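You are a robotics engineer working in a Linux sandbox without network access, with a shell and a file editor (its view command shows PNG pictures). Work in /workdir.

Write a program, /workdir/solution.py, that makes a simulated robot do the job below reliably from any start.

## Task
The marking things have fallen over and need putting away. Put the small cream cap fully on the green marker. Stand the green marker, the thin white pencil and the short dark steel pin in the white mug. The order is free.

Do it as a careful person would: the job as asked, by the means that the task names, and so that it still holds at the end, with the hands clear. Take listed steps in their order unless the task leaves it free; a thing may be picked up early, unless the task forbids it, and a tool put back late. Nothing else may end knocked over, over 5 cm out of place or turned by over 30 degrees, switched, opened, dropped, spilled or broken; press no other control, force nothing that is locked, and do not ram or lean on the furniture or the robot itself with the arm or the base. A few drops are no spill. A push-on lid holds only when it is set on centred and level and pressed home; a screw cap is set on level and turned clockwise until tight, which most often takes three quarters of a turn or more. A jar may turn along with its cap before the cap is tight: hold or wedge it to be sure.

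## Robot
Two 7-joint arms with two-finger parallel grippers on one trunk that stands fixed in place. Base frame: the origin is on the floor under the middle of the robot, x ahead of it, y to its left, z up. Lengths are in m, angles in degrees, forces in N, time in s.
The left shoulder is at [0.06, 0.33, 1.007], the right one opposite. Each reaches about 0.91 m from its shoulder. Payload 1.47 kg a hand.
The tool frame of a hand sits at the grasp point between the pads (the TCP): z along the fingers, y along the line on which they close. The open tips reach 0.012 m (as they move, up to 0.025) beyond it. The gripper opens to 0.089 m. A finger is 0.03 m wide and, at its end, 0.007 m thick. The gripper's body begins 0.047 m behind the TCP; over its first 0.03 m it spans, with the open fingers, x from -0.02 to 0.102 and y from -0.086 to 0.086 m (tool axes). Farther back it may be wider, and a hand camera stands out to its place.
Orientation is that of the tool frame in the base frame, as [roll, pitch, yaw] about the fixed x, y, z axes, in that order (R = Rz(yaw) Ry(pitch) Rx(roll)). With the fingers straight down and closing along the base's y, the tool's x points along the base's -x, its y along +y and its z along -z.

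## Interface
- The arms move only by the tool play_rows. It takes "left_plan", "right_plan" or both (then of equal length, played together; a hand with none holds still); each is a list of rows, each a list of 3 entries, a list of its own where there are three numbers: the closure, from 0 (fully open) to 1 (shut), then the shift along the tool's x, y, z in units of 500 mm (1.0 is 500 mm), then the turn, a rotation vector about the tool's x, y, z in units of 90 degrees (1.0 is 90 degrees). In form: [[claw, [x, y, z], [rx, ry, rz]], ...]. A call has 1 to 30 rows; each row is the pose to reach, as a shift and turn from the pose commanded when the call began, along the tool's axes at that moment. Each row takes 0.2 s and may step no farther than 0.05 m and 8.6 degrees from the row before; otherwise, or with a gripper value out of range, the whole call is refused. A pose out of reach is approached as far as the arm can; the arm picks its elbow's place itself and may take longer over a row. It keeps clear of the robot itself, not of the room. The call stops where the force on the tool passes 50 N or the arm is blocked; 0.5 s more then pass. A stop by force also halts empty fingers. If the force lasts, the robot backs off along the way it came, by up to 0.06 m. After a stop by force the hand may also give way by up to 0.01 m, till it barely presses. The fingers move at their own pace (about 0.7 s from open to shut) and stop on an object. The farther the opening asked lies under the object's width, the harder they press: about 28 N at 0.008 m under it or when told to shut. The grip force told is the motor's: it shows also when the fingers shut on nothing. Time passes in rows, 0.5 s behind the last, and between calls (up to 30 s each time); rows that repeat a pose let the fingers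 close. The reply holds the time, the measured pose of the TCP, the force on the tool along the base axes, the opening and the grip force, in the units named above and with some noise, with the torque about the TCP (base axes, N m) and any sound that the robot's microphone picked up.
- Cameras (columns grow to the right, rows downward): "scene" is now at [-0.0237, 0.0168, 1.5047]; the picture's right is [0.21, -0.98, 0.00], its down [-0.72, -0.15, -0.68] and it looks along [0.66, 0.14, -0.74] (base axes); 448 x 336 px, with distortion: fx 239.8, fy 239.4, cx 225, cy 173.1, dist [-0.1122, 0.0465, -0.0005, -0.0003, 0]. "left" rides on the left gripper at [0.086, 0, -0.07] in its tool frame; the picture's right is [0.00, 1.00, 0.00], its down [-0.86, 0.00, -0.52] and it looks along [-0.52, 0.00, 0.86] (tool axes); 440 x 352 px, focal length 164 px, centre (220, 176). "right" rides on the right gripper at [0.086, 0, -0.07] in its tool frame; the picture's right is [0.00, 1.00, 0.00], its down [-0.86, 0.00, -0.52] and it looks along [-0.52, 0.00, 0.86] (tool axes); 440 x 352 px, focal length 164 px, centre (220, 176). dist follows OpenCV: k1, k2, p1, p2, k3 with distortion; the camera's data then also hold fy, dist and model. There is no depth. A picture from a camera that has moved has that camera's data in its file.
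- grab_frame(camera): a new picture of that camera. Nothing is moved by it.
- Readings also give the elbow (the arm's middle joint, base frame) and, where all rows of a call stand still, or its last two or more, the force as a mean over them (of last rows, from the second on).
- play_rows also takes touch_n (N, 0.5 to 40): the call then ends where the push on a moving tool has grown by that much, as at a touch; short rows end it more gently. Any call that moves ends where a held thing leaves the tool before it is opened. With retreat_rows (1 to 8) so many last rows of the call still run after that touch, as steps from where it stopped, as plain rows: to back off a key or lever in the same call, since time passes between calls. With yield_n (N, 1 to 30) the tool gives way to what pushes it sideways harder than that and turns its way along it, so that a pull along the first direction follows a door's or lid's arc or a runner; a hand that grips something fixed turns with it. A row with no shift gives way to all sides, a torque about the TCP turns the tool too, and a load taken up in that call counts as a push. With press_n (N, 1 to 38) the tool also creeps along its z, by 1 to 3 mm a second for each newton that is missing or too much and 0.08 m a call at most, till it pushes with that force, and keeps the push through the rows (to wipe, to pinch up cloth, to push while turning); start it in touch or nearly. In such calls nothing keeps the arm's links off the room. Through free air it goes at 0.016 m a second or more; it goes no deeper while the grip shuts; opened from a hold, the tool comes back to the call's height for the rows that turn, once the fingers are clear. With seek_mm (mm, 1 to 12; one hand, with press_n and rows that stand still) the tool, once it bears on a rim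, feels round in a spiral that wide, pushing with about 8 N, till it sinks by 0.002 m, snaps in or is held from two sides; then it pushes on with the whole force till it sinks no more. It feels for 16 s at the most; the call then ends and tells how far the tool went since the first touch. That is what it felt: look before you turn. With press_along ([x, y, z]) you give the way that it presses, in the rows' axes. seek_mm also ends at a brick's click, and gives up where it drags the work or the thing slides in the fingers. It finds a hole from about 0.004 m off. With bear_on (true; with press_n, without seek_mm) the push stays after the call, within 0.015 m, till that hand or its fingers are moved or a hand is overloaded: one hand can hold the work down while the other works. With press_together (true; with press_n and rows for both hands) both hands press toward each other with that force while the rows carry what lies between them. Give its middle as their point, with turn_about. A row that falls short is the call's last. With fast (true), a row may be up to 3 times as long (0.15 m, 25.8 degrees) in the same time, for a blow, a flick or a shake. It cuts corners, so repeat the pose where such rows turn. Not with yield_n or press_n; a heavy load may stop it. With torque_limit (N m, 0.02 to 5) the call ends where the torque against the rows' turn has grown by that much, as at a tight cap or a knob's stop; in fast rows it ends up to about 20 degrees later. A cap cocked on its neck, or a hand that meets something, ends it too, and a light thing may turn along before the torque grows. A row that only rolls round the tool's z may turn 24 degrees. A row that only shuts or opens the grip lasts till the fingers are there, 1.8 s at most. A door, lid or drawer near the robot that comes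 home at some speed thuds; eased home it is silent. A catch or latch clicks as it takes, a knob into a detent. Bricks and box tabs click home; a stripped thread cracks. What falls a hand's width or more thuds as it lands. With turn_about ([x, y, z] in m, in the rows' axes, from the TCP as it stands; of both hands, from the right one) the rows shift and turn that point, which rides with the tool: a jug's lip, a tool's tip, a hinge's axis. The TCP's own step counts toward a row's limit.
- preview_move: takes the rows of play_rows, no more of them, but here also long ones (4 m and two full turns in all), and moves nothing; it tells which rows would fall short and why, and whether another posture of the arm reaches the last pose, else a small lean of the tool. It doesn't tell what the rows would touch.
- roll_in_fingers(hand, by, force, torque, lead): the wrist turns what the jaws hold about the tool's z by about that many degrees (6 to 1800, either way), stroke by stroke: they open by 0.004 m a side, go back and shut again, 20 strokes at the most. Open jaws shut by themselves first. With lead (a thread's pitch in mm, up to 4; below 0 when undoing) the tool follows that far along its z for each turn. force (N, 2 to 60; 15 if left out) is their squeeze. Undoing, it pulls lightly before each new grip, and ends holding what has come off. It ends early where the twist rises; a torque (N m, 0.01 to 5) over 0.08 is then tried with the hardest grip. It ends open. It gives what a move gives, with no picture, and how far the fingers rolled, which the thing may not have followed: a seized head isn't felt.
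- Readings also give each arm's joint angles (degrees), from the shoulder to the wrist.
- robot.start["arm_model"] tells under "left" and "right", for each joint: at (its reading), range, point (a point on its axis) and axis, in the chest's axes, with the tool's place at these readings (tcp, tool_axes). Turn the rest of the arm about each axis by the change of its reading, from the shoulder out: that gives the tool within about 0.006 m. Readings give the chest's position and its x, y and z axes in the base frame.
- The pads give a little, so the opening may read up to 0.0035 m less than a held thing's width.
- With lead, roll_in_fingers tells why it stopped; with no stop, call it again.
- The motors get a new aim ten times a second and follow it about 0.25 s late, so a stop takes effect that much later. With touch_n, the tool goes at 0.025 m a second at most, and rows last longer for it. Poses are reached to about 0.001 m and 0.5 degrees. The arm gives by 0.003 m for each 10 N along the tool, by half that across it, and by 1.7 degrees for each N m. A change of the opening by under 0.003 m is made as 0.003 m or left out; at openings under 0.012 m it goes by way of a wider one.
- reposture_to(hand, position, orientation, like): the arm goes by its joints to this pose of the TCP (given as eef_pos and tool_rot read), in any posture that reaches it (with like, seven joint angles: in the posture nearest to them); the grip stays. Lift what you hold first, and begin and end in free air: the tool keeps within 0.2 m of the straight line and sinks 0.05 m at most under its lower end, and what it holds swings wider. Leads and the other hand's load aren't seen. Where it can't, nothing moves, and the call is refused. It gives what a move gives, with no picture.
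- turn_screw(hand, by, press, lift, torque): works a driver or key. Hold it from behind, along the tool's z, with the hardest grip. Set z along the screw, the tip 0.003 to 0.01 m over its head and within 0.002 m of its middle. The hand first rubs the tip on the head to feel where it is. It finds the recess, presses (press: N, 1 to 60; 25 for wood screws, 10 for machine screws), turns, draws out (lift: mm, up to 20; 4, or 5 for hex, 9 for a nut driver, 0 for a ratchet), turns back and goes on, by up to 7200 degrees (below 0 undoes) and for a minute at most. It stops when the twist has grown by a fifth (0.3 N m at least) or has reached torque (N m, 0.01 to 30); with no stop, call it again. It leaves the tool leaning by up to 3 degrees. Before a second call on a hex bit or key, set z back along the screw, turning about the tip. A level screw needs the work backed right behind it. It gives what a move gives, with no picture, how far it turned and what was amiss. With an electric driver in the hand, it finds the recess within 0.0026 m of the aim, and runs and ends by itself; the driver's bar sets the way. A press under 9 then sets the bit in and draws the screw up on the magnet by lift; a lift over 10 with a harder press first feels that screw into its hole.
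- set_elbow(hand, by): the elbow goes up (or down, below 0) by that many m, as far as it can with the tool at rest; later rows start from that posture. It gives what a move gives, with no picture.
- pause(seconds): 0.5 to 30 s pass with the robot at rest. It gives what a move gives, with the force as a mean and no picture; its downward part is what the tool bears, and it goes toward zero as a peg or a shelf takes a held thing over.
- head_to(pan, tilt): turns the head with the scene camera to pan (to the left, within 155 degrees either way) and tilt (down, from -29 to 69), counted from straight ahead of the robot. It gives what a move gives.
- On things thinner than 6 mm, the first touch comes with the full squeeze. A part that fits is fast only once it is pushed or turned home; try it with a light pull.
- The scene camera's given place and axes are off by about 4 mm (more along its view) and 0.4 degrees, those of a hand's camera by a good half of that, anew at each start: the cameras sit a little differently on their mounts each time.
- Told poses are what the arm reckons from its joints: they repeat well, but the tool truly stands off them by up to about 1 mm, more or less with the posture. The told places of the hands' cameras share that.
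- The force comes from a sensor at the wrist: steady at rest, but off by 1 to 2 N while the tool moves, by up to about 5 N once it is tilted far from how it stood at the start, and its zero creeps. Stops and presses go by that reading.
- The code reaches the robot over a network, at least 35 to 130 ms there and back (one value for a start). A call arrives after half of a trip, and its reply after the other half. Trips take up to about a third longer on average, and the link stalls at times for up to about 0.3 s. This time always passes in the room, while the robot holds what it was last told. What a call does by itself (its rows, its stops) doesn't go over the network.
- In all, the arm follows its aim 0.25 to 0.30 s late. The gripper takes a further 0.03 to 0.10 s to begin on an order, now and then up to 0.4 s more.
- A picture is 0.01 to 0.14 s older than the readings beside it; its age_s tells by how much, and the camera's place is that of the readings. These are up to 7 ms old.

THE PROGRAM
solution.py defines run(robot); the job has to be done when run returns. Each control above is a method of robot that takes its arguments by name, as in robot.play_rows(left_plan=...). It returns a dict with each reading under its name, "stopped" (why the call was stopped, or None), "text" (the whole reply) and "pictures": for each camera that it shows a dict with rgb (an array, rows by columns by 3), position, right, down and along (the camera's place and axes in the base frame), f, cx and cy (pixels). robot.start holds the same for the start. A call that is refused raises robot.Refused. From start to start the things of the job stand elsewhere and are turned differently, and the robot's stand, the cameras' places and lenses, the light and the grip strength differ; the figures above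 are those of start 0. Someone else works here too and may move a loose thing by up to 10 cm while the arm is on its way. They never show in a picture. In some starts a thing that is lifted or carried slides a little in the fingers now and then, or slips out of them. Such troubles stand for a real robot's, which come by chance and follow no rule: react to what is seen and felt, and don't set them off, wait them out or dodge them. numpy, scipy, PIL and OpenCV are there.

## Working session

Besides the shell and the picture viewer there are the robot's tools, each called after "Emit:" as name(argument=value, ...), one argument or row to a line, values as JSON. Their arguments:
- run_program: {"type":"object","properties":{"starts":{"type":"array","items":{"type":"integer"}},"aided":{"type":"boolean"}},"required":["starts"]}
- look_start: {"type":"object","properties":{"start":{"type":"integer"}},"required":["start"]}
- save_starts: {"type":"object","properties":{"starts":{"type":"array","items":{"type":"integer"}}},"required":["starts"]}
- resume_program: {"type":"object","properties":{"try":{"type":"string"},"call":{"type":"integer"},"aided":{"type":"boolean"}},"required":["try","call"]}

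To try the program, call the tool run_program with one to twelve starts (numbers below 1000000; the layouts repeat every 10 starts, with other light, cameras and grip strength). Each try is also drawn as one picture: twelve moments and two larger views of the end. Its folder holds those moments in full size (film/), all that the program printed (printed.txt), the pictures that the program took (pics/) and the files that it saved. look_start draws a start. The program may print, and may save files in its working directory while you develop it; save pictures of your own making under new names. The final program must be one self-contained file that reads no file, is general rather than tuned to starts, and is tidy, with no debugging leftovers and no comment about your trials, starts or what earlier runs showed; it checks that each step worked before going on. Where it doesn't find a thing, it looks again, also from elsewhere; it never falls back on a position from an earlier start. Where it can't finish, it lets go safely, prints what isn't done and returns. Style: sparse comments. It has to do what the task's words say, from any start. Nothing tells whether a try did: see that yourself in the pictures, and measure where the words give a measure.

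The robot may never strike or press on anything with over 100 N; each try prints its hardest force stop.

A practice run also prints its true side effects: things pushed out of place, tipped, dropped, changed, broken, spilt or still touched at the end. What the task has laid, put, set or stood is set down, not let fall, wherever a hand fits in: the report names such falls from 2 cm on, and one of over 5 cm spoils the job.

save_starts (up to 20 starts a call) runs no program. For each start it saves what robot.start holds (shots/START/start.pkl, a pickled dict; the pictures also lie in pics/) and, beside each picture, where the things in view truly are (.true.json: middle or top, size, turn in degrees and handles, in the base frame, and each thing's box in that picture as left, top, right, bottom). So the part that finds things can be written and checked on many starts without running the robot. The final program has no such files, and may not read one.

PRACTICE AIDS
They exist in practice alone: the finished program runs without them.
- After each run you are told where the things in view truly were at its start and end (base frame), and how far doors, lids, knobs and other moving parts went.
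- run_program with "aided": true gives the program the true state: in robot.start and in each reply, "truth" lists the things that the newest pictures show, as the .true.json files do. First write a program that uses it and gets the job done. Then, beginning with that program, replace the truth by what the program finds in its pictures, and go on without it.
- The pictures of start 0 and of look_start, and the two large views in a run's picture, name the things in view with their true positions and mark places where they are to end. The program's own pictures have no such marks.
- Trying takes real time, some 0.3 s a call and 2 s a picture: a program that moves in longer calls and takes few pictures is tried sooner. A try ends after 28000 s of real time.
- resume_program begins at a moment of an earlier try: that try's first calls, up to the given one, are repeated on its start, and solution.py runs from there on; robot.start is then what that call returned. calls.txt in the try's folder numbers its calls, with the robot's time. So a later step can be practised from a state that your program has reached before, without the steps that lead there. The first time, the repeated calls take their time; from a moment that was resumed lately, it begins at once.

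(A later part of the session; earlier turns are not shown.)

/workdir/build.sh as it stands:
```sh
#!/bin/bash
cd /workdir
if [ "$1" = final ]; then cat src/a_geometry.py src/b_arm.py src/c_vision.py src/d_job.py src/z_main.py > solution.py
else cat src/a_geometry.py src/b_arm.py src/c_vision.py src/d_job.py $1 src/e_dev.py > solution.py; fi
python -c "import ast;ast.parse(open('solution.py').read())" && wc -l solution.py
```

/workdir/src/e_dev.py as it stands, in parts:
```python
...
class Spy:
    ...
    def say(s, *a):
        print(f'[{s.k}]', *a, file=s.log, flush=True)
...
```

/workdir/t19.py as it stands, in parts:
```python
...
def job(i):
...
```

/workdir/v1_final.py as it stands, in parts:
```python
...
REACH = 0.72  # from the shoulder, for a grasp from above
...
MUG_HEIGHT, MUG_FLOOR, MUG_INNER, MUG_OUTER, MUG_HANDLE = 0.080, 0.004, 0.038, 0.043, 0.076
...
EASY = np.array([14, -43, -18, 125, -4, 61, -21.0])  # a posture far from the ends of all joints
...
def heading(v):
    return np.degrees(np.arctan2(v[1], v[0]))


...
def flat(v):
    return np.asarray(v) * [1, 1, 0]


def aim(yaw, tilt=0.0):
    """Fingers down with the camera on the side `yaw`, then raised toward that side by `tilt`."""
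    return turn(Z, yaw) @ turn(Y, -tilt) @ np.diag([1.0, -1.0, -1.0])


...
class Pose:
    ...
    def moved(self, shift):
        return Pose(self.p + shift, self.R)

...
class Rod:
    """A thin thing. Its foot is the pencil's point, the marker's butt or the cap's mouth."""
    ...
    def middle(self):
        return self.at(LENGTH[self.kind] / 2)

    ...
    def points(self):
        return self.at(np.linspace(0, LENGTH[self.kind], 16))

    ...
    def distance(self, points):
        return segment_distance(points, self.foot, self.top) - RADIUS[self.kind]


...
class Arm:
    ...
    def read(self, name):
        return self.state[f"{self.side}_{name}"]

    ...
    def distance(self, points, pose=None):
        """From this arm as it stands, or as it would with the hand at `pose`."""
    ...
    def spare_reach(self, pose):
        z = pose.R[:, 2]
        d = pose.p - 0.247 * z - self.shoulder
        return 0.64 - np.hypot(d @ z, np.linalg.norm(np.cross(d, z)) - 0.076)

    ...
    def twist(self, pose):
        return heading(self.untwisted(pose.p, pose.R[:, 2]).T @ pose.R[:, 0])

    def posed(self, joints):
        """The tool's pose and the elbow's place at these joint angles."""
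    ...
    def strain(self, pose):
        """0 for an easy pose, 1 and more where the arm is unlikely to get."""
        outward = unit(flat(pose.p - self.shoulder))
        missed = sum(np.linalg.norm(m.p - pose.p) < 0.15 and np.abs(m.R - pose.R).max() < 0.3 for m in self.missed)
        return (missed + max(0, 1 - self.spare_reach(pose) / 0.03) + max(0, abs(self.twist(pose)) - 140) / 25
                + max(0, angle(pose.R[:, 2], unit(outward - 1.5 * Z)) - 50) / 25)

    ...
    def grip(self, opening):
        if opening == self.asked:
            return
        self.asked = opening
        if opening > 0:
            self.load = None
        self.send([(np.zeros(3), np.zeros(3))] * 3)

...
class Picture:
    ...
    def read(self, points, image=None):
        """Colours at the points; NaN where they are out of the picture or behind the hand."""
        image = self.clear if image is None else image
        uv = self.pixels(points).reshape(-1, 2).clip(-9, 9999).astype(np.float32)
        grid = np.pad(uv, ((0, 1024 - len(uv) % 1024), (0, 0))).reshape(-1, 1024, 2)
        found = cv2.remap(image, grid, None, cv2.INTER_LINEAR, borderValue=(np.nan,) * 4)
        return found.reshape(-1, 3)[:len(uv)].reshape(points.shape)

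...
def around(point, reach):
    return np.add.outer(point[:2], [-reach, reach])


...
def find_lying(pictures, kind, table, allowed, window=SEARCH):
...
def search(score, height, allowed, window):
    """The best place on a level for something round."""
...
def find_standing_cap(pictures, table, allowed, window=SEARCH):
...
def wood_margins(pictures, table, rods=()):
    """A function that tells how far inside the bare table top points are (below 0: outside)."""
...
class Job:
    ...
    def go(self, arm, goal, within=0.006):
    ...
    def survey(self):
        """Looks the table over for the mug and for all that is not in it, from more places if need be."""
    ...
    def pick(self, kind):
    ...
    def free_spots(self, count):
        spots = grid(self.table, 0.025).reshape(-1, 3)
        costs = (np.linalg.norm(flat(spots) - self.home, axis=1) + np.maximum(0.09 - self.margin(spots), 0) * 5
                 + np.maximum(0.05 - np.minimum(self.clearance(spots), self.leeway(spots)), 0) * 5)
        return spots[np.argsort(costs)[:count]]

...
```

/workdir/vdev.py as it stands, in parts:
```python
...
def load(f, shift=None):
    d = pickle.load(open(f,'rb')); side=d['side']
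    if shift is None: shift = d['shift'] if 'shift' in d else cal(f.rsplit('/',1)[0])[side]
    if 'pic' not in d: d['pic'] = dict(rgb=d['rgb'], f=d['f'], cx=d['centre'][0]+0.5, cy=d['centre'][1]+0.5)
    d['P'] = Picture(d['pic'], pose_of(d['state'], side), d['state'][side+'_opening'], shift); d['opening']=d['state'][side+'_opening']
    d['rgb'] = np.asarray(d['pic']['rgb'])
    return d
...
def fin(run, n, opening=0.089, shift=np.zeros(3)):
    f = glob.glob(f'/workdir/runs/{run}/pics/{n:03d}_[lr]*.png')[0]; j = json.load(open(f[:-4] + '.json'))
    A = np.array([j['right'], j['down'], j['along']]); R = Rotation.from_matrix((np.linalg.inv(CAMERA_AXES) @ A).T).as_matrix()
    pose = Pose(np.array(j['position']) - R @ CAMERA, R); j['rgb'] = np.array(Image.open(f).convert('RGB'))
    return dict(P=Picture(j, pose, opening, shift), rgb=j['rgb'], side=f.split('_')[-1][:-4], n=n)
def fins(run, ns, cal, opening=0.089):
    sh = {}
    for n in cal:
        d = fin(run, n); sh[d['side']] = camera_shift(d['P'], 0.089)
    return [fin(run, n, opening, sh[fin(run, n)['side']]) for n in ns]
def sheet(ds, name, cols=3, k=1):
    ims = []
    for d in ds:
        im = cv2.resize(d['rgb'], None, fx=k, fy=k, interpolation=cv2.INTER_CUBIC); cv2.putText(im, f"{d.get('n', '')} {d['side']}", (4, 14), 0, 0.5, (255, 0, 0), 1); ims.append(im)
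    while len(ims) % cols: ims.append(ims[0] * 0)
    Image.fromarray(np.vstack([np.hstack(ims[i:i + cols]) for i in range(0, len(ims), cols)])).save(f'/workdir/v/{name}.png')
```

```bash
cd /workdir; python - <<'E'
from vdev import *
run='044_start3030'
sheet(fins(run,[87,98,120,122,124,128,132,142,145,147,150,155],[8,16]),'b')
sheet(fins(run,[349,359,370,374,379,391,401,419,438,470,489,509],[8,16]),'c')
E
```

```text
(no output)
```

View /workdir/v/b.png

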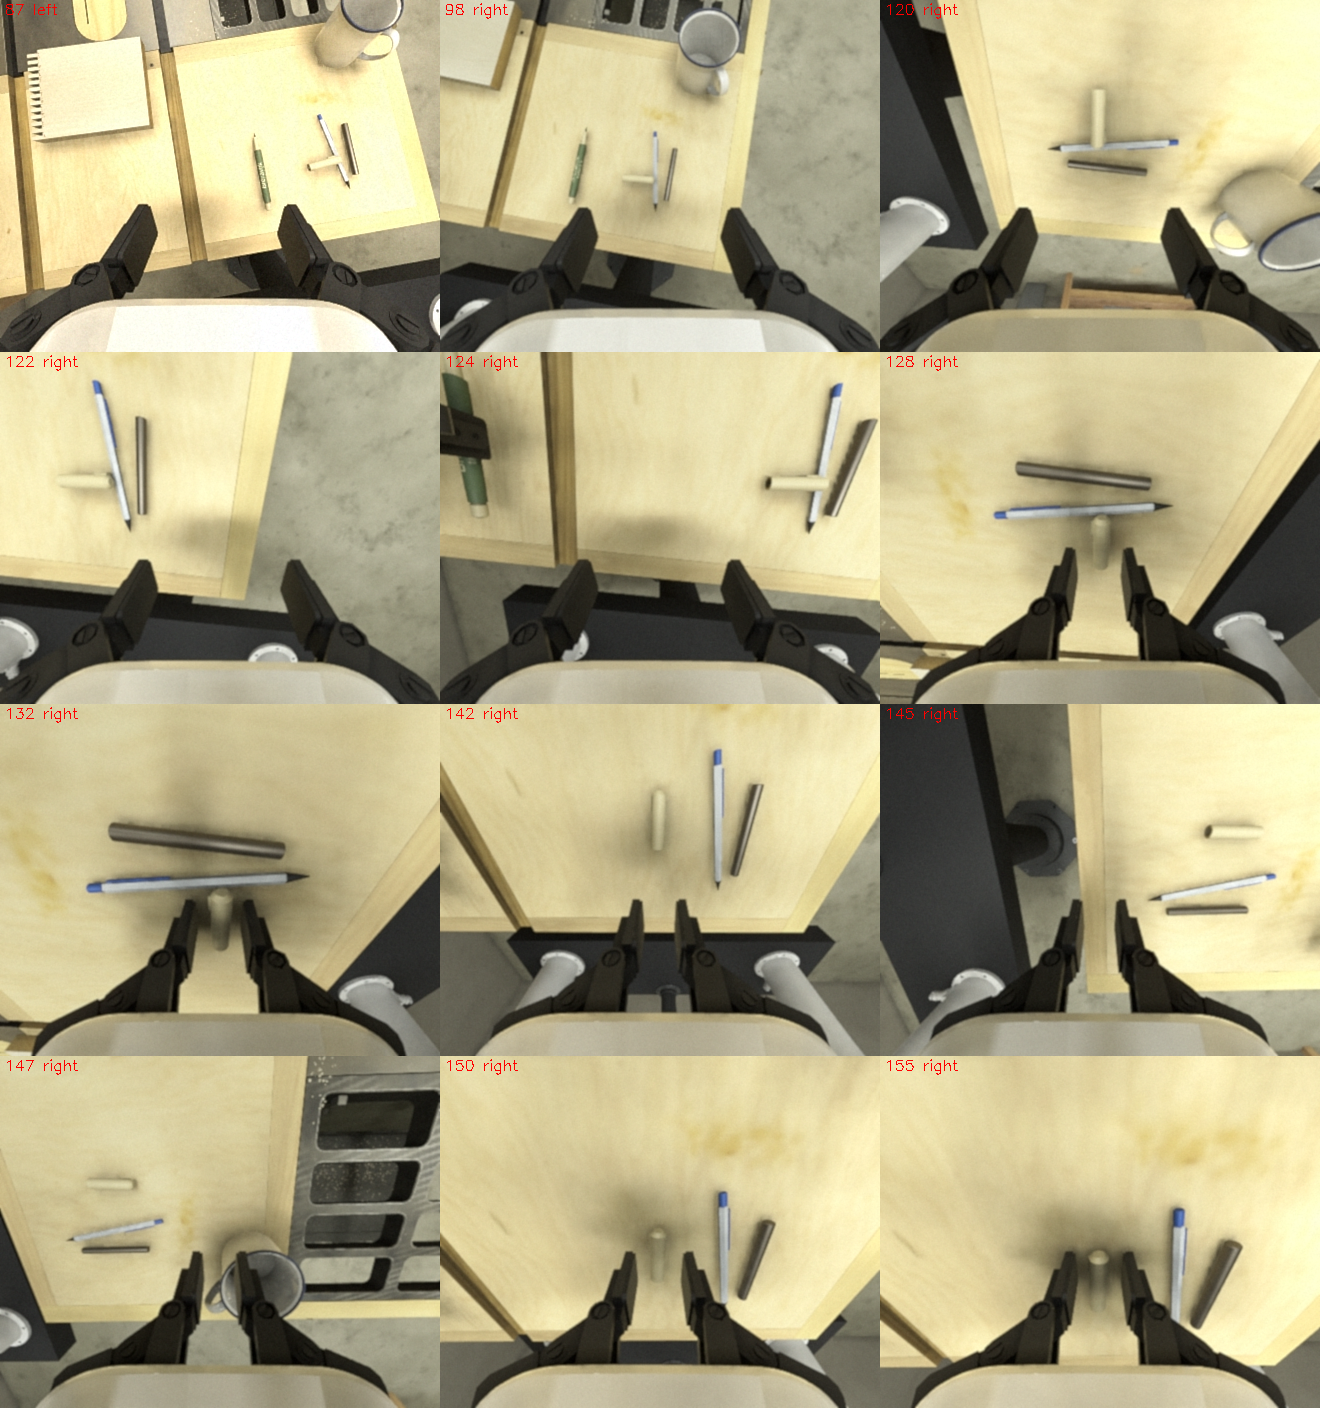

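View /workdir/v/c.png

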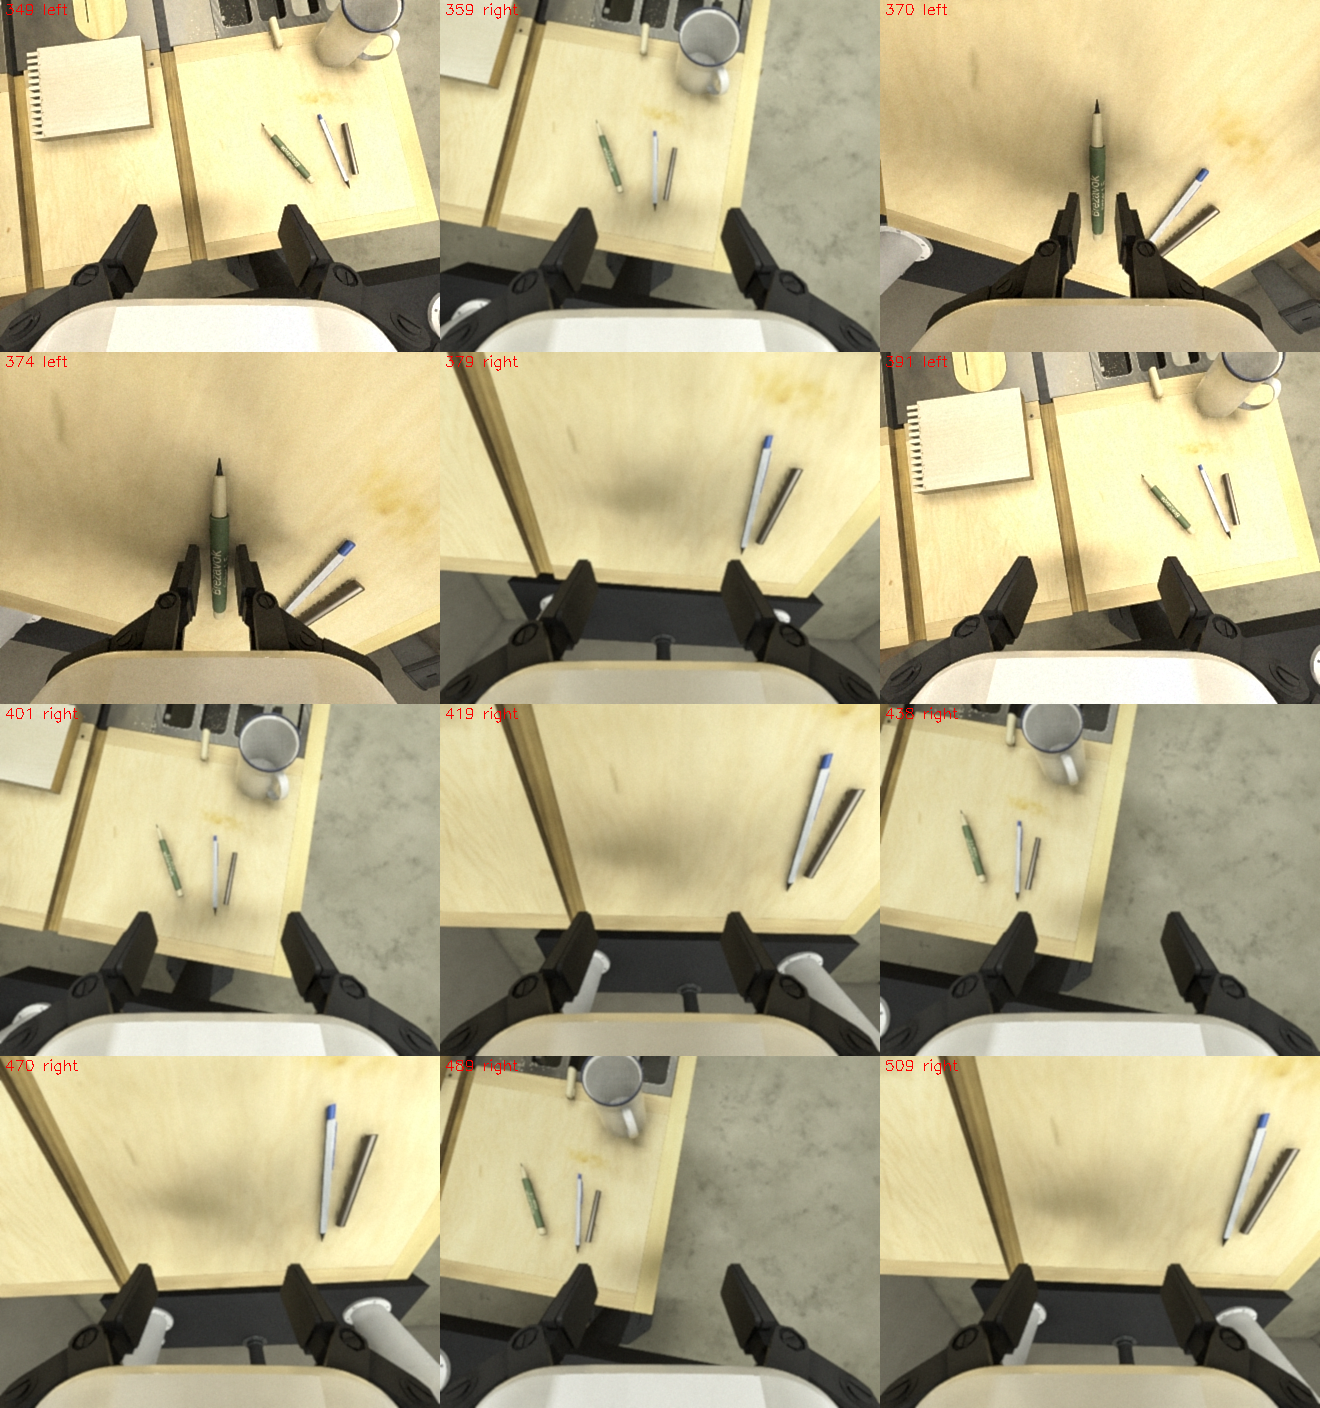

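```bash
cd /workdir; ./build.sh /tmp/none.py; python - <<'E'
from vdev import *
run='044_start3030'
sheet(fins(run,[25,31,35,41,43,58],[8,16]),'b')
E
```

```text
1513 solution.py
```

View /workdir/v/b.png

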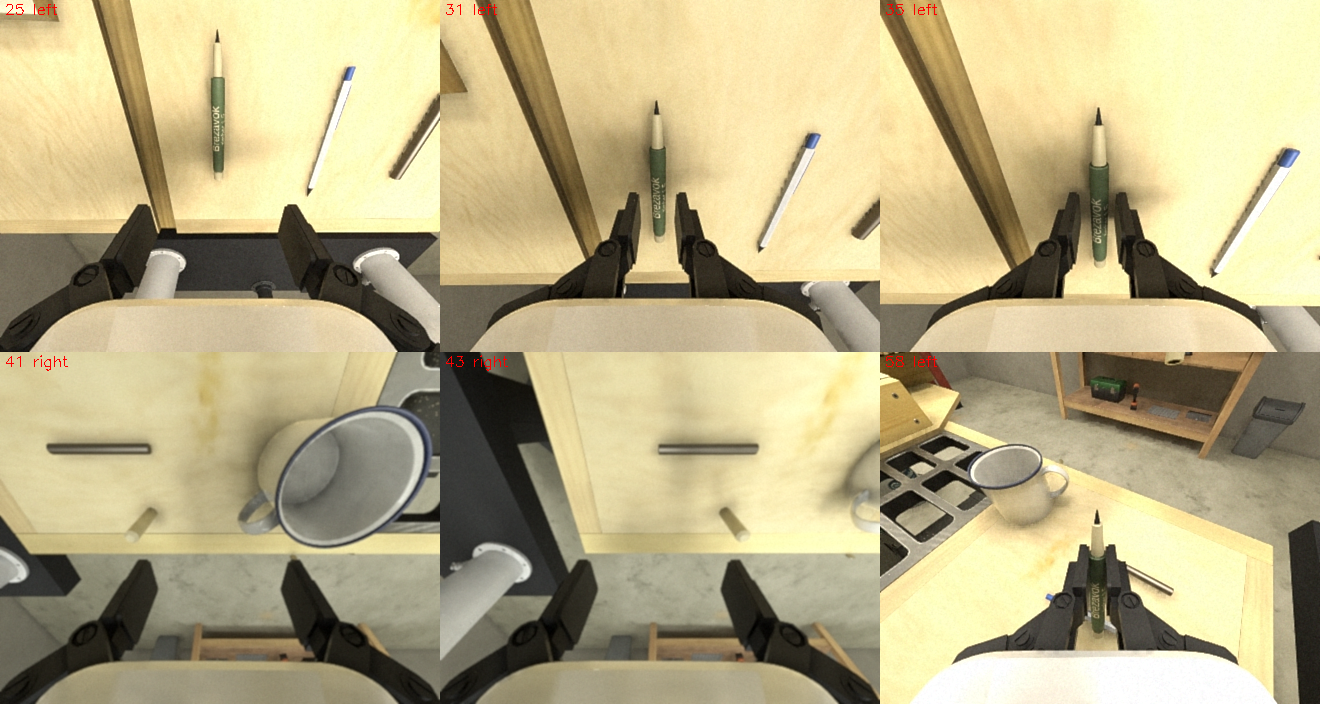

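Emit:
run_program(
  starts=[3030],
  aided=true,
)

```text
start 3030: the program ran to its end; ended at 421 s after 254 calls; force stops 0; side effects: none; picture: runs/045_start3030/film.png
truly, at the start (base frame, m): timber marker middle [0.521, 0.159, 0.876], turned -90.0 degrees; water mug middle [0.679, -0.086, 0.91], turned -147.0 degrees; mechanical pencil middle [0.493, 0.039, 0.874], turned -90.0 degrees; steel pin middle [0.498, -0.06, 0.875], turned -90.0 degrees; marker cap middle [0.53, -0.131, 0.897], turned -90.0 degrees
truly, at the end (base frame, m): timber marker middle [0.687, -0.066, 0.931], turned -2.0 degrees; water mug middle [0.679, -0.087, 0.91], turned -148.0 degrees; mechanical pencil middle [0.725, -0.072, 0.946], turned -37.0 degrees; steel pin middle [0.703, -0.059, 0.921], turned -39.0 degrees; pale end board middle [0.683, 0.385, 0.879], turned -128.0 degrees; marker cap middle [0.667, -0.028, 0.98], turned -14.0 degrees
the pin slipped out of the left hand; looking again
the mug is not where it was; looking again
```

```bash
cd /workdir; cat > probe.py <<'E'
import numpy as np
def run(robot):
    s = robot.start
    print(s['text'][:600])
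    for k in ('left_eef_pos','left_tool_rot','left_opening','left_wrist_force','left_elbow','right_eef_pos','right_tool_rot','right_opening','right_wrist_force','right_elbow','right_joint angles'): print(k, s.get(k))
    seen = {}
    for c in ('scene', 'left', 'right'):
        for t in robot.grab_frame(camera=c).get('truth', []): seen[t['name']] = t
    for n, t in seen.items(): print(n, t['centre'], t['tilt'], t['yaw'], t['foot_top_z'])
E
cp probe.py solution.py
```

```text
(no output)
```

Emit:
resume_program(
  try="044_start3030",
  call=53,
  aided=true,
)

```text
start 3030: the program ran to its end; ended at 101 s after 3 calls; force stops 1, the hardest at 50 N; side effects: marker is still touched; marker/cap is still touched; picture: runs/046_start3030/film.png
truly, at the start (base frame, m): timber marker middle [0.521, 0.159, 0.876], turned -90.0 degrees; water mug middle [0.679, -0.086, 0.91], turned -147.0 degrees; mechanical pencil middle [0.493, 0.039, 0.874], turned -90.0 degrees; steel pin middle [0.498, -0.06, 0.875], turned -90.0 degrees; marker cap middle [0.53, -0.131, 0.897], turned -90.0 degrees
truly, at the end (base frame, m): timber marker middle [0.531, 0.012, 0.937], turned -138.0 degrees; water mug middle [0.679, -0.086, 0.91], turned -147.0 degrees; mechanical pencil middle [0.498, -0.033, 0.874], turned -80.0 degrees; steel pin middle [0.498, -0.06, 0.875], turned -90.0 degrees; marker cap middle [0.491, 0.066, 1.097], turned -142.0 degrees; pale end board middle [0.683, 0.385, 0.879], turned -128.0 degrees
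time_s: 100.5
left_eef_pos: [0.5277, 0.0161, 0.9648]
left_tool_rot: [172.3, -68.4, -50.2]
left_wrist_force: [7.9, -13.5, -4.7]
left_ft_torque: [1.41, 0.93, 0.21]
left_opening: 0.013
left_finger_force: 28.7
left_joint angles: [9.3, 1.6, 17.7, 133.8, 122.3, 34.9, -137.7]
left_elbow: [0.115, 0.305, 1.2989]
right_eef_pos: [0.4957, 0.0676, 1.1247]
right_tool_rot: [-179.5, -0.5, 29.2]
right_wrist_force: [-8.7, 13.8, 4.0]
right_ft_torque: [0.75, 0.56, -0.11]
right_opening: 0.0158
right_finger_force: 27.5
right_joint angles: [52.4, 29.4, -17.9, 52.0, 9.2, 99.2, 9.0]
right_elbow: [0.187, -0.191, 1.238]
left_eef_pos [0.5277, 0.0161, 0.9648]
left_tool_rot [172.3, -68.4, -50.2]
left_opening 0.013
left_wrist_force [7.9, -13.5, -4.7]
left_elbow [0.115, 0.305, 1.2989]
right_eef_pos [0.4957, 0.0676, 1.1247]
right_tool_rot [-179.5, -0.5, 29.2]
right_opening 0.0158
right_wrist_force [-8.7, 13.8, 4.0]
right_elbow [0.187, -0.191, 1.238]
right_joint angles [52.4, 29.4, -17.9, 52.0, 9.2, 99.2, 9.0]
timber marker [0.531, 0.012, 0.937] 23 -138.0 [0.87, 1.005]
water mug [0.679, -0.086, 0.91] 0 -147.0 [0.87, 0.95]
mechanical pencil [0.498, -0.033, 0.874] 90 -80.0 [0.87, 0.877]
steel pin [0.498, -0.06, 0.875] 90 -90.0 [0.869, 0.881]
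marker cap [0.491, 0.066, 1.097] 17 -142.0 [1.068, 1.126]
pale end board [0.683, 0.385, 0.879] 90 -128.0 [0.87, 0.889]
```

Emit:
resume_program(
  try="044_start3030",
  call=55,
  aided=true,
)

```text
start 3030: the program ran to its end; ended at 109 s after 3 calls; force stops 1, the hardest at 50 N; side effects: marker is still touched; marker/cap is still touched; picture: runs/047_start3030/film.png
truly, at the start (base frame, m): timber marker middle [0.521, 0.159, 0.876], turned -90.0 degrees; water mug middle [0.679, -0.086, 0.91], turned -147.0 degrees; mechanical pencil middle [0.493, 0.039, 0.874], turned -90.0 degrees; steel pin middle [0.498, -0.06, 0.875], turned -90.0 degrees; marker cap middle [0.53, -0.131, 0.897], turned -90.0 degrees
truly, at the end (base frame, m): timber marker middle [0.531, 0.019, 0.94], turned -138.0 degrees; water mug middle [0.679, -0.086, 0.91], turned -147.0 degrees; mechanical pencil middle [0.498, -0.033, 0.874], turned -80.0 degrees; steel pin middle [0.498, -0.06, 0.875], turned -90.0 degrees; marker cap middle [0.51, -0.016, 0.918], turned 98.0 degrees; pale end board middle [0.683, 0.385, 0.879], turned -128.0 degrees
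time_s: 108.8
left_eef_pos: [0.528, 0.0264, 0.9664]
left_tool_rot: [172.1, -70.8, -49.5]
left_wrist_force: [-1.6, 1.8, -0.4]
left_ft_torque: [-0.12, -0.09, 0.04]
left_opening: 0.013
left_finger_force: 28.7
left_joint angles: [8.4, 0.8, 16.6, 135.7, 124.3, 38.3, -140.4]
left_elbow: [0.111, 0.307, 1.2989]
right_eef_pos: [0.5106, -0.0218, 0.9479]
right_tool_rot: [180.0, -0.4, -90.2]
right_wrist_force: [0.2, 0.0, 0.4]
right_ft_torque: [0.0, 0.04, 0.0]
right_opening: 0.0151
right_finger_force: 27.6
right_joint angles: [64.4, 18.3, -34.1, 100.2, 10.9, 65.1, 117.2]
right_elbow: [0.144, -0.222, 1.271]
left_eef_pos [0.528, 0.0264, 0.9664]
left_tool_rot [172.1, -70.8, -49.5]
left_opening 0.013
left_wrist_force [-1.6, 1.8, -0.4]
left_elbow [0.111, 0.307, 1.2989]
right_eef_pos [0.5106, -0.0218, 0.9479]
right_tool_rot [180.0, -0.4, -90.2]
right_opening 0.0151
right_wrist_force [0.2, 0.0, 0.4]
right_elbow [0.144, -0.222, 1.271]
right_joint angles [64.4, 18.3, -34.1, 100.2, 10.9, 65.1, 117.2]
timber marker [0.531, 0.019, 0.94] 20 -138.0 [0.871, 1.008]
water mug [0.679, -0.086, 0.91] 0 -147.0 [0.87, 0.95]
mechanical pencil [0.498, -0.033, 0.874] 90 -80.0 [0.87, 0.877]
steel pin [0.498, -0.06, 0.875] 90 -90.0 [0.869, 0.881]
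marker cap [0.51, -0.016, 0.917] 21 98.0 [0.889, 0.946]
pale end board [0.683, 0.385, 0.879] 90 -128.0 [0.87, 0.889]
```

Emit:
resume_program(
  try="044_start3030",
  call=159,
  aided=true,
)

```text
start 3030: the program ran to its end; ended at 282 s after 3 calls; force stops 1, the hardest at 50 N; side effects: none; picture: runs/048_start3030/film.png
truly, at the start (base frame, m): timber marker middle [0.521, 0.159, 0.876], turned -90.0 degrees; water mug middle [0.679, -0.086, 0.91], turned -147.0 degrees; mechanical pencil middle [0.493, 0.039, 0.874], turned -90.0 degrees; steel pin middle [0.498, -0.06, 0.875], turned -90.0 degrees; marker cap middle [0.53, -0.131, 0.897], turned -90.0 degrees
truly, at the end (base frame, m): timber marker middle [0.497, 0.103, 0.877], turned -90.0 degrees; water mug middle [0.679, -0.086, 0.91], turned -147.0 degrees; mechanical pencil middle [0.501, 0.005, 0.874], turned -83.0 degrees; steel pin middle [0.498, -0.06, 0.875], turned -90.0 degrees; marker cap middle [0.559, -0.016, 0.877], turned -74.0 degrees; pale end board middle [0.683, 0.385, 0.879], turned -128.0 degrees
time_s: 281.4
left_eef_pos: [0.5002, 0.0076, 0.9891]
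left_tool_rot: [174.7, -64.4, -53.6]
left_wrist_force: [-1.8, 1.8, -0.4]
left_ft_torque: [-0.15, -0.15, 0.08]
left_opening: 0.0
left_finger_force: 23.5
left_joint angles: [25.3, -4.8, 6.3, 135.4, 114.6, 28.1, -127.2]
left_elbow: [0.082, 0.313, 1.3029]
right_eef_pos: [0.5185, -0.0784, 1.1026]
right_tool_rot: [-81.1, -62.8, -67.8]
right_wrist_force: [-0.2, -0.7, -0.7]
right_ft_torque: [0.03, -0.1, 0.06]
right_opening: 0.0
right_finger_force: 22.4
right_joint angles: [129.7, 75.1, -106.5, 149.2, 167.3, 51.5, -72.3]
right_elbow: [-0.08, -0.083, 
left_eef_pos [0.5002, 0.0076, 0.9891]
left_tool_rot [174.7, -64.4, -53.6]
left_opening 0.0
left_wrist_force [-1.8, 1.8, -0.4]
left_elbow [0.082, 0.313, 1.3029]
right_eef_pos [0.5185, -0.0784, 1.1026]
right_tool_rot [-81.1, -62.8, -67.8]
right_opening 0.0
right_wrist_force [-0.2, -0.7, -0.7]
right_elbow [-0.08, -0.083, 1.097]
right_joint angles [129.7, 75.1, -106.5, 149.2, 167.3, 51.5, -72.3]
timber marker [0.497, 0.103, 0.877] 90 -90.0 [0.868, 0.885]
water mug [0.679, -0.086, 0.91] 0 -147.0 [0.87, 0.95]
mechanical pencil [0.501, 0.005, 0.874] 90 -83.0 [0.87, 0.877]
steel pin [0.498, -0.06, 0.875] 90 -90.0 [0.869, 0.881]
marker cap [0.559, -0.016, 0.877] 90 -74.0 [0.866, 0.887]
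pale end board [0.683, 0.385, 0.879] 90 -128.0 [0.87, 0.889]
```

```bash
cd /workdir; cp v1_final.py solution.py; ls shots | head -3; python - <<'E'
from vdev import *
exec(open('src/b_arm.py').read())
st=pickle.load(open(sorted(glob.glob('shots/*/start.pkl'))[0],'rb'))
class Rb: start=st
arm=Arm(Rb,dict(st),'right'); print(arm.model['range'].T, arm.shoulder)
for j in ([129.7, 75.1, -106.5, 149.2, 167.3, 51.5, -72.3],EASY):
    p,e=arm.posed(np.array(j)); print(p.p, e, 0.64-arm.spare_reach(p), arm.strain(p))
rng=np.random.default_rng(0)
for q4 in (100,120,135,145,150,160,170):
    ds=[]
    for _ in range(200):
        j=np.array([0,0,0,q4,rng.uniform(-180,180),rng.uniform(-90,120),0.]); p,e=arm.posed(j); ds.append(0.64-arm.spare_reach(p))
    print(q4,np.percentile(ds,[0,50,100]).round(3))
run='044_start3030'
for n in (166,192,305):
    p=fin(run,n)['P'].pose; print(n,p.p.round(3),p.R[:,2].round(2),round(0.64-arm.spare_reach(p),3),arm.strain(p),arm.twist(p))
E
python - <<'E'
from vdev import *
run='044_start3030'
P0=[d['P'] for d in fins(run,[8,10,13,16,19,21],[8,16])]
rods=[Rod('marker',np.array([0.521-0.07,0.159,0.876]),X),Rod('pencil',np.array([0.493-0.073,0.039,0.874]),X),Rod('pin',np.array([0.498-0.0475,-0.06,0.875]),X)]
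mg=wood_margins(P0,0.87,rods)
for ns in ([349,351,353,356,359,361],[391,393,395,398,401,403],[431,433,435,438,440,442],[446,448,451,453]):
    P=[d['P'] for d in fins(run,ns,[8,16])]
    ly={}
    def al(p,kind):
        f=mg(p)>-0.02; p=flat(p)
        f&=np.minimum(np.linalg.norm(p-[0.06,0.33,0],axis=-1),np.linalg.norm(p-[0.06,-0.33,0],axis=-1))<REACH
        f&=np.linalg.norm(p-[0.692,-0.077,0],axis=-1)>MUG_OUTER
        for r in ly.values(): f&=r.distance(p+r.foot[2]*Z)>0.003
        return f
    for k in ('marker','pencil','pin','cap'):
        s,r=find_lying(P,k,0.87,lambda p:al(p,k)); print(k,round(s,2),r.middle.round(3),round(heading(r.up)))
        if k!='cap': ly[k]=r
    s,r=find_standing_cap(P,0.87,lambda p:al(p,'cap')); print('standing',round(s,2),r.foot.round(3))
    s,r=find_lying(P,'cap',0.87,lambda p:p[...,2]>0,around(np.array([0.71,0.02]),0.05)); print('true',round(s,2),r.middle.round(3),round(heading(r.up)), mg(r.points()).round(3)[::5], al(r.points(),'cap').mean())
E
```

```text
0
1
10
[[-175. -116. -175.   -3. -175.  -95. -175.]
 [ 175.  118.  175.  181.  175.  178.  175.]] [ 0.0601 -0.3301  1.0068]
[ 0.51875644 -0.07897355  1.10270576] [-0.07959791 -0.08302828  1.09648623] 0.2817363405178961 0.41601202045887276
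[ 0.44229312 -0.38326712  1.2134515 ] [-0.09443931 -0.38536501  1.25512396] 0.4099918341152017 0.0
100 [0.359 0.485 0.509]
120 [0.284 0.396 0.431]
135 [0.218 0.333 0.365]
145 [0.171 0.283 0.318]
150 [0.141 0.256 0.293]
160 [0.099 0.206 0.242]
170 [0.048 0.152 0.191]
166 [ 0.509 -0.079  1.075] [0.87 0.5  0.  ] 0.268 0.2623877389198205 25.13373221345168
192 [ 0.512 -0.079  1.077] [0.87 0.49 0.01] 0.271 0.26665996625043076 26.14624197493946
305 [ 0.515 -0.084  1.078] [0.87 0.49 0.  ] 0.27 0.255411704746667 28.596295212473247
marker 0.56 [0.512 0.056 0.876] 29
pencil 0.76 [ 0.5   -0.032  0.874] 10
pin 0.71 [ 0.499 -0.06   0.875] 1
cap 0.65 [0.713 0.256 0.877] 4
standing 0.29 [0.34  0.047 0.87 ]
true 0.73 [0.741 0.031 0.877] 6 [ 0.043  0.026  0.011 -0.008] 0.0625
marker 0.55 [0.512 0.056 0.876] 30
pencil 0.75 [ 0.5   -0.032  0.874] 10
pin 0.68 [ 0.498 -0.06   0.875] 1
cap 0.69 [0.711 0.257 0.877] -6
standing 0.27 [ 0.328 -0.11   0.87 ]
true 0.73 [0.741 0.031 0.877] 6 [ 0.042  0.025  0.011 -0.009] 0.0
marker 0.63 [0.51  0.055 0.876] 29
pencil 0.76 [ 0.5   -0.032  0.874] 10
pin 0.69 [ 0.497 -0.06   0.875] 1
cap 0.61 [0.713 0.255 0.877] 8
standing 0.27 [ 0.316 -0.011  0.87 ]
true 0.72 [0.741 0.031 0.877] 7 [ 0.042  0.025  0.011 -0.008] 0.0
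marker 0.68 [0.51  0.055 0.876] 29
pencil 0.8 [ 0.499 -0.032  0.874] 10
pin 0.84 [ 0.498 -0.06   0.875] 1
cap 0.62 [0.721 0.256 0.877] 4
standing 0.26 [0.59  0.376 0.87 ]
true 0.84 [0.739 0.031 0.877] 8 [ 0.044  0.027  0.012 -0.006] 0.0625
```

```bash
cd /workdir; cat > /tmp/f5.py <<'E'
def FAULT(job, spy):
    import os, re
    n = int(re.search(r'start(\d+)', os.getcwd()).group(1)); rng = np.random.default_rng(n)
    job.survey(); arm = job.pick('cap')
    spot = job.free_spots(60)[rng.integers(60)]
    R = aim(rng.uniform(-30, 120), 40)
    pose = Pose(spot + 0.014 * Z - R @ arm.load.foot, R)
    job.go(arm, pose.moved(0.04 * Z)); arm.slide(-0.04 * Z); arm.grip(0.05); arm.slide(0.06 * Z)
    press = job.press_cap
    def logged(offset):
        r = job.right; a = r.pose
        spy.say('PRESS dist', round(0.64 - r.spare_reach(a), 3), np.round(r.read('joint angles')).astype(int).tolist(), r.read('elbow'), 'z', a.R[:, 2].round(2), 'left', np.round(job.left.read('joint angles')).astype(int).tolist())
        slide = r.slide
        def s2(shift, *x, **k):
            p = r.pose.p; out = slide(shift, *x, **k)
            spy.say('  slide', round(np.linalg.norm(shift) * 1000, 1), 'did', np.round(job.left.pose.R.T @ (r.pose.p - p) * 1000, 1), r.read('wrist_force'), re.sub(r'(?s)time_s.*', '', job.state['text'])[:200].strip()); return out
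        r.slide = s2
        try: press(offset)
        finally: del r.slide
    job.press_cap = logged
    job.stood = {}; undone = job.undone
    job.undone = lambda: [] if job.capped else ['cap']
E
./build.sh /tmp/f5.py
```

```text
1535 solution.py
```

Emit:
run_program(
  starts=[220,221,222,223,224,225,226,227,228,229],
  aided=true,
)

```text
start 220: the program ran to its end; ended at 233 s after 132 calls; force stops 0; side effects: none; picture: runs/049_start220/film.png
truly, at the start (base frame, m): timber marker middle [0.521, 0.159, 0.876], turned -90.0 degrees; water mug middle [0.679, -0.086, 0.91], turned -148.0 degrees; mechanical pencil middle [0.493, 0.039, 0.874], turned -90.0 degrees; steel pin middle [0.497, -0.06, 0.875], turned -90.0 degrees; marker cap middle [0.53, -0.131, 0.897], turned -90.0 degrees
truly, at the end (base frame, m): timber marker middle [0.525, 0.024, 0.877], turned -60.0 degrees; water mug middle [0.679, -0.086, 0.91], turned -148.0 degrees; mechanical pencil middle [0.511, 0.105, 0.874], turned -90.0 degrees; steel pin middle [0.497, -0.06, 0.875], turned -90.0 degrees; pale end board middle [0.683, 0.385, 0.879], turned -128.0 degrees; marker cap middle [0.581, 0.057, 0.877], turned 119.0 degrees

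start 221: the program ran to its end; ended at 494 s after 263 calls; force stops 0; side effects: none; picture: runs/049_start221/film.png
truly, at the start (base frame, m): timber marker middle [0.571, 0.209, 0.876], turned -90.0 degrees; water mug middle [0.734, -0.041, 0.91], turned -142.0 degrees; mechanical pencil middle [0.543, 0.089, 0.874], turned -90.0 degrees; steel pin middle [0.547, -0.01, 0.875], turned -90.0 degrees; marker cap middle [0.58, -0.081, 0.897], turned -90.0 degrees
truly, at the end (base frame, m): timber marker middle [0.549, 0.155, 0.877], turned -90.0 degrees; water mug middle [0.734, -0.041, 0.91], turned -142.0 degrees; mechanical pencil middle [0.543, 0.089, 0.874], turned -90.0 degrees; steel pin middle [0.547, -0.01, 0.875], turned -90.0 degrees; marker cap middle [0.615, 0.155, 0.878], turned 90.0 degrees; pale end board middle [0.733, 0.435, 0.879], turned -128.0 degrees
the cap is not where it seemed to be; looking again
the right hand did not get there (out of reach); looking again
the cap is not where it seemed to be; looking again

start 222: the program ran to its end; ended at 469 s after 257 calls; force stops 0; side effects: none; picture: runs/049_start222/film.png
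truly, at the start (base frame, m): timber marker middle [0.521, 0.109, 0.876], turned -90.0 degrees; water mug middle [0.691, 0.088, 0.91], turned 169.0 degrees; mechanical pencil middle [0.493, -0.011, 0.874], turned -90.0 degrees; steel pin middle [0.497, -0.11, 0.875], turned -90.0 degrees; marker cap middle [0.53, -0.181, 0.897], turned -90.0 degrees
truly, at the end (base frame, m): timber marker middle [0.51, 0.04, 0.877], turned 180.0 degrees; water mug middle [0.691, 0.088, 0.91], turned 169.0 degrees; mechanical pencil middle [0.43, 0.007, 0.874], turned 179.0 degrees; steel pin middle [0.497, -0.11, 0.875], turned -90.0 degrees; pale end board middle [0.683, 0.335, 0.879], turned -128.0 degrees; marker cap middle [0.51, -0.026, 0.878], turned 87.0 degrees
the cap is not where it seemed to be; looking again
the cap is not where it seemed to be; looking again
the cap has moved; looking again

start 223: the program ran to its end; ended at 282 s after 164 calls; force stops 0; side effects: none; picture: runs/049_start223/film.png
truly, at the start (base frame, m): timber marker middle [0.571, 0.209, 0.876], turned -90.0 degrees; water mug middle [0.723, 0.044, 0.91], turned 83.0 degrees; mechanical pencil middle [0.543, 0.089, 0.874], turned -90.0 degrees; steel pin middle [0.547, -0.01, 0.875], turned -90.0 degrees; marker cap middle [0.58, -0.081, 0.897], turned -90.0 degrees
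truly, at the end (base frame, m): timber marker middle [0.547, 0.154, 0.877], turned -90.0 degrees; water mug middle [0.723, 0.044, 0.91], turned 83.0 degrees; mechanical pencil middle [0.543, 0.089, 0.874], turned -90.0 degrees; steel pin middle [0.547, -0.01, 0.875], turned -90.0 degrees; marker cap middle [0.613, 0.154, 0.878], turned 90.0 degrees; pale end board middle [0.733, 0.435, 0.879], turned -128.0 degrees

start 224: the program ran to its end; ended at 66 s after 29 calls; force stops 0; side effects: none; picture: runs/049_start224/film.png
truly, at the start (base frame, m): timber marker middle [0.521, 0.159, 0.876], turned -90.0 degrees; water mug middle [0.687, -0.006, 0.91], turned -157.0 degrees; mechanical pencil middle [0.493, 0.039, 0.874], turned -90.0 degrees; steel pin middle [0.497, -0.06, 0.875], turned -90.0 degrees; marker cap middle [0.53, -0.131, 0.897], turned -90.0 degrees
truly, at the end (base frame, m): timber marker middle [0.521, 0.159, 0.876], turned -90.0 degrees; water mug middle [0.687, -0.006, 0.91], turned -157.0 degrees; mechanical pencil middle [0.493, 0.039, 0.874], turned -90.0 degrees; steel pin middle [0.497, -0.06, 0.875], turned -90.0 degrees; marker cap middle [0.507, -0.113, 0.878], turned 126.0 degrees; pale end board middle [0.683, 0.385, 0.879], turned -128.0 degrees
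CRASH

start 225: the program ran to its end; ended at 630 s after 339 calls; force stops 0; side effects: none; picture: runs/049_start225/film.png
truly, at the start (base frame, m): timber marker middle [0.471, 0.209, 0.876], turned -90.0 degrees; water mug middle [0.587, -0.067, 0.91], turned -50.0 degrees; mechanical pencil middle [0.443, 0.089, 0.874], turned -90.0 degrees; steel pin middle [0.448, -0.01, 0.875], turned -90.0 degrees; marker cap middle [0.48, -0.081, 0.897], turned -90.0 degrees
truly, at the end (base frame, m): timber marker middle [0.461, 0.152, 0.876], turned -90.0 degrees; water mug middle [0.587, -0.067, 0.91], turned -50.0 degrees; mechanical pencil middle [0.443, 0.089, 0.874], turned -90.0 degrees; steel pin middle [0.448, -0.01, 0.875], turned -90.0 degrees; pale end board middle [0.633, 0.435, 0.879], turned -128.0 degrees; marker cap middle [0.616, 0.067, 0.877], turned -66.0 degrees
the cap is not where it seemed to be; looking again
the cap has moved; looking again
the cap has moved; looking again
the cap has moved; looking again
the cap has moved; looking again
the cap has moved; looking again
the cap has moved; looking again
the cap has moved; looking again
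Not done: the cap is not on the marker

start 226: the program ran to its end; ended at 209 s after 118 calls; force stops 0; side effects: none; picture: runs/049_start226/film.png
truly, at the start (base frame, m): timber marker middle [0.521, 0.159, 0.876], turned -90.0 degrees; water mug middle [0.659, -0.048, 0.91], turned 91.0 degrees; mechanical pencil middle [0.493, 0.039, 0.874], turned -90.0 degrees; steel pin middle [0.498, -0.06, 0.875], turned -90.0 degrees; marker cap middle [0.53, -0.131, 0.897], turned -90.0 degrees
truly, at the end (base frame, m): timber marker middle [0.495, 0.105, 0.877], turned -90.0 degrees; water mug middle [0.659, -0.048, 0.91], turned 91.0 degrees; mechanical pencil middle [0.493, 0.039, 0.874], turned -90.0 degrees; steel pin middle [0.498, -0.06, 0.875], turned -90.0 degrees; pale end board middle [0.683, 0.385, 0.879], turned -128.0 degrees; marker cap middle [0.56, 0.106, 0.877], turned 90.0 degrees

start 227: the program ran to its end; ended at 582 s after 305 calls; force stops 0; side effects: none; picture: runs/049_start227/film.png
truly, at the start (base frame, m): timber marker middle [0.571, 0.159, 0.876], turned -90.0 degrees; water mug middle [0.741, 0.015, 0.91], turned 37.0 degrees; mechanical pencil middle [0.543, 0.039, 0.874], turned -90.0 degrees; steel pin middle [0.548, -0.06, 0.875], turned -90.0 degrees; marker cap middle [0.58, -0.131, 0.897], turned -90.0 degrees
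truly, at the end (base frame, m): timber marker middle [0.559, 0.091, 0.877], turned 180.0 degrees; water mug middle [0.741, 0.015, 0.91], turned 37.0 degrees; mechanical pencil middle [0.486, 0.055, 0.874], turned 0.0 degrees; steel pin middle [0.548, -0.06, 0.875], turned -90.0 degrees; pale end board middle [0.733, 0.385, 0.879], turned -128.0 degrees; marker cap middle [0.559, 0.025, 0.877], turned -179.0 degrees
the marker slipped out of the left hand; looking again
the cap has moved; looking again
the cap is not where it seemed to be; looking again
the cap is not where it seemed to be; looking again

start 228: the program ran to its end; ended at 270 s after 157 calls; force stops 0; side effects: none; picture: runs/049_start228/film.png
truly, at the start (base frame, m): timber marker middle [0.521, 0.159, 0.876], turned -90.0 degrees; water mug middle [0.684, -0.114, 0.91], turned 117.0 degrees; mechanical pencil middle [0.493, 0.039, 0.874], turned -90.0 degrees; steel pin middle [0.497, -0.06, 0.875], turned -90.0 degrees; marker cap middle [0.53, -0.131, 0.897], turned -90.0 degrees
truly, at the end (base frame, m): timber marker middle [0.524, 0.104, 0.877], turned -90.0 degrees; water mug middle [0.684, -0.114, 0.91], turned 117.0 degrees; mechanical pencil middle [0.493, 0.039, 0.874], turned -90.0 degrees; steel pin middle [0.497, -0.06, 0.875], turned -90.0 degrees; pale end board middle [0.683, 0.385, 0.879], turned -128.0 degrees; marker cap middle [0.59, 0.105, 0.878], turned 90.0 degrees

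start 229: the program ran to its end; ended at 706 s after 369 calls; force stops 0; side effects: none; picture: runs/049_start229/film.png
truly, at the start (base frame, m): timber marker middle [0.521, 0.109, 0.876], turned -90.0 degrees; water mug middle [0.641, -0.198, 0.91], turned -14.0 degrees; mechanical pencil middle [0.493, -0.011, 0.874], turned -90.0 degrees; steel pin middle [0.498, -0.11, 0.875], turned -90.0 degrees; marker cap middle [0.53, -0.181, 0.897], turned -90.0 degrees
truly, at the end (base frame, m): timber marker middle [0.511, 0.04, 0.877], turned 0.0 degrees; water mug middle [0.641, -0.198, 0.91], turned -14.0 degrees; mechanical pencil middle [0.434, 0.005, 0.874], turned 0.0 degrees; steel pin middle [0.498, -0.11, 0.875], turned -90.0 degrees; pale end board middle [0.683, 0.335, 0.879], turned -128.0 degrees; marker cap middle [0.511, -0.026, 0.878], turned 179.0 degrees
the cap is not where it seemed to be; looking again
the marker has moved; looking again
the cap is not where it seemed to be; looking again
the cap is not where it seemed to be; looking again
the cap is not where it seemed to be; looking again
the cap is not where it seemed to be; looking again
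```

```bash
cd /workdir; for r in runs/049_*; do echo "== $r"; grep -E "PRESS|press_cap|SETBACK|CRASH|unwind" $r/log.txt | cut -c1-200 | head -14; done
```

```text
== runs/049_start220
[107] PRESS dist 0.292 [30, 9, -5, 150, -5, -69, 28] [0.1469, -0.285, 1.288] z [0.87 0.5  0.01] left [22, 1, 10, 132, 119, 30, -135]
[122] done press_cap True
== runs/049_start221
[64] SETBACK pick the cap is not where it seemed to be
[117] done unwind 
[118] SETBACK grasp the right hand did not get there (out of reach)
[159] SETBACK pick the cap is not where it seemed to be
[226] PRESS dist 0.36 [-27, 39, 69, 136, 6, -66, -11] [0.2579, -0.375, 1.2241] z [0.87 0.5  0.01] left [14, 6, 7, 129, 109, 36, -133]
[244] done press_cap True
[255] done unwind 
== runs/049_start222
[64] SETBACK pick the cap is not where it seemed to be
[101] SETBACK pick the cap is not where it seemed to be
[155] SETBACK pick the cap has moved
[219] PRESS dist 0.263 [113, -37, -86, 156, 0, -58, -10] [0.176, -0.4683, 1.2439] z [ 0.85  0.52 -0.06] left [24, 7, 14, 126, 125, 25, -139]
[247] done press_cap True
== runs/049_start223
[128] PRESS dist 0.362 [120, 41, -95, 131, 172, 42, -108] [0.0131, -0.1411, 1.232] z [0.87 0.5  0.01] left [14, 5, 7, 128, 107, 36, -130]
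[145] done press_cap True
[157] done unwind 
== runs/049_start224
[29] CRASH Traceback (most recent call last):
== runs/049_start225
[64] SETBACK pick the cap is not where it seemed to be
[101] SETBACK pick the cap has moved
[138] SETBACK pick the cap has moved
[177] SETBACK pick the cap has moved
[216] SETBACK pick the cap has moved
[254] SETBACK pick the cap has moved
[291] SETBACK pick the cap has moved
[330] SETBACK pick the cap has moved
== runs/049_start226
[93] PRESS dist 0.295 [139, -26, -104, 149, 4, -68, -2] [0.201, -0.384, 1.264] z [ 0.87  0.49 -0.  ] left [42, 1, -11, 132, 118, 30, -135]
[108] done press_cap True
== runs/049_start227
[100] SETBACK cap_marker the marker slipped out of the left hand
[138] SETBACK pick the cap has moved
[174] SETBACK pick the cap is not where it seemed to be
[212] SETBACK pick the cap is not where it seemed to be
[281] PRESS dist 0.335 [145, -30, -110, 141, 2, -63, -11] [0.2198, -0.382, 1.253] z [ 0.86  0.5  -0.  ] left [13, 9, 16, 123, 113, 29, -133]
[295] done press_cap True
== runs/049_start228
[133] PRESS dist 0.299 [20, 10, 7, 149, -3, -69, 25] [0.1531, -0.289, 1.2871] z [0.87 0.49 0.02] left [22, 2, 9, 132, 119, 30, -135]
[147] done press_cap True
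== runs/049_start229
[63] SETBACK pick the cap is not where it seemed to be
[93] SETBACK grasp the marker has moved
[142] SETBACK pick the cap is not where it seemed to be
[181] SETBACK pick the cap is not where it seemed to be
[230] SETBACK pick the cap is not where it seemed to be
[267] SETBACK pick the cap is not where it seemed to be
[332] PRESS dist 0.269 [13, -19, 7, 148, 166, 41, -141] [0.0141, -0.334, 1.301] z [0.87 0.49 0.01] left [34, 6, 3, 126, 126, 25, -139]
[350] done press_cap True
[361] done unwind 
```

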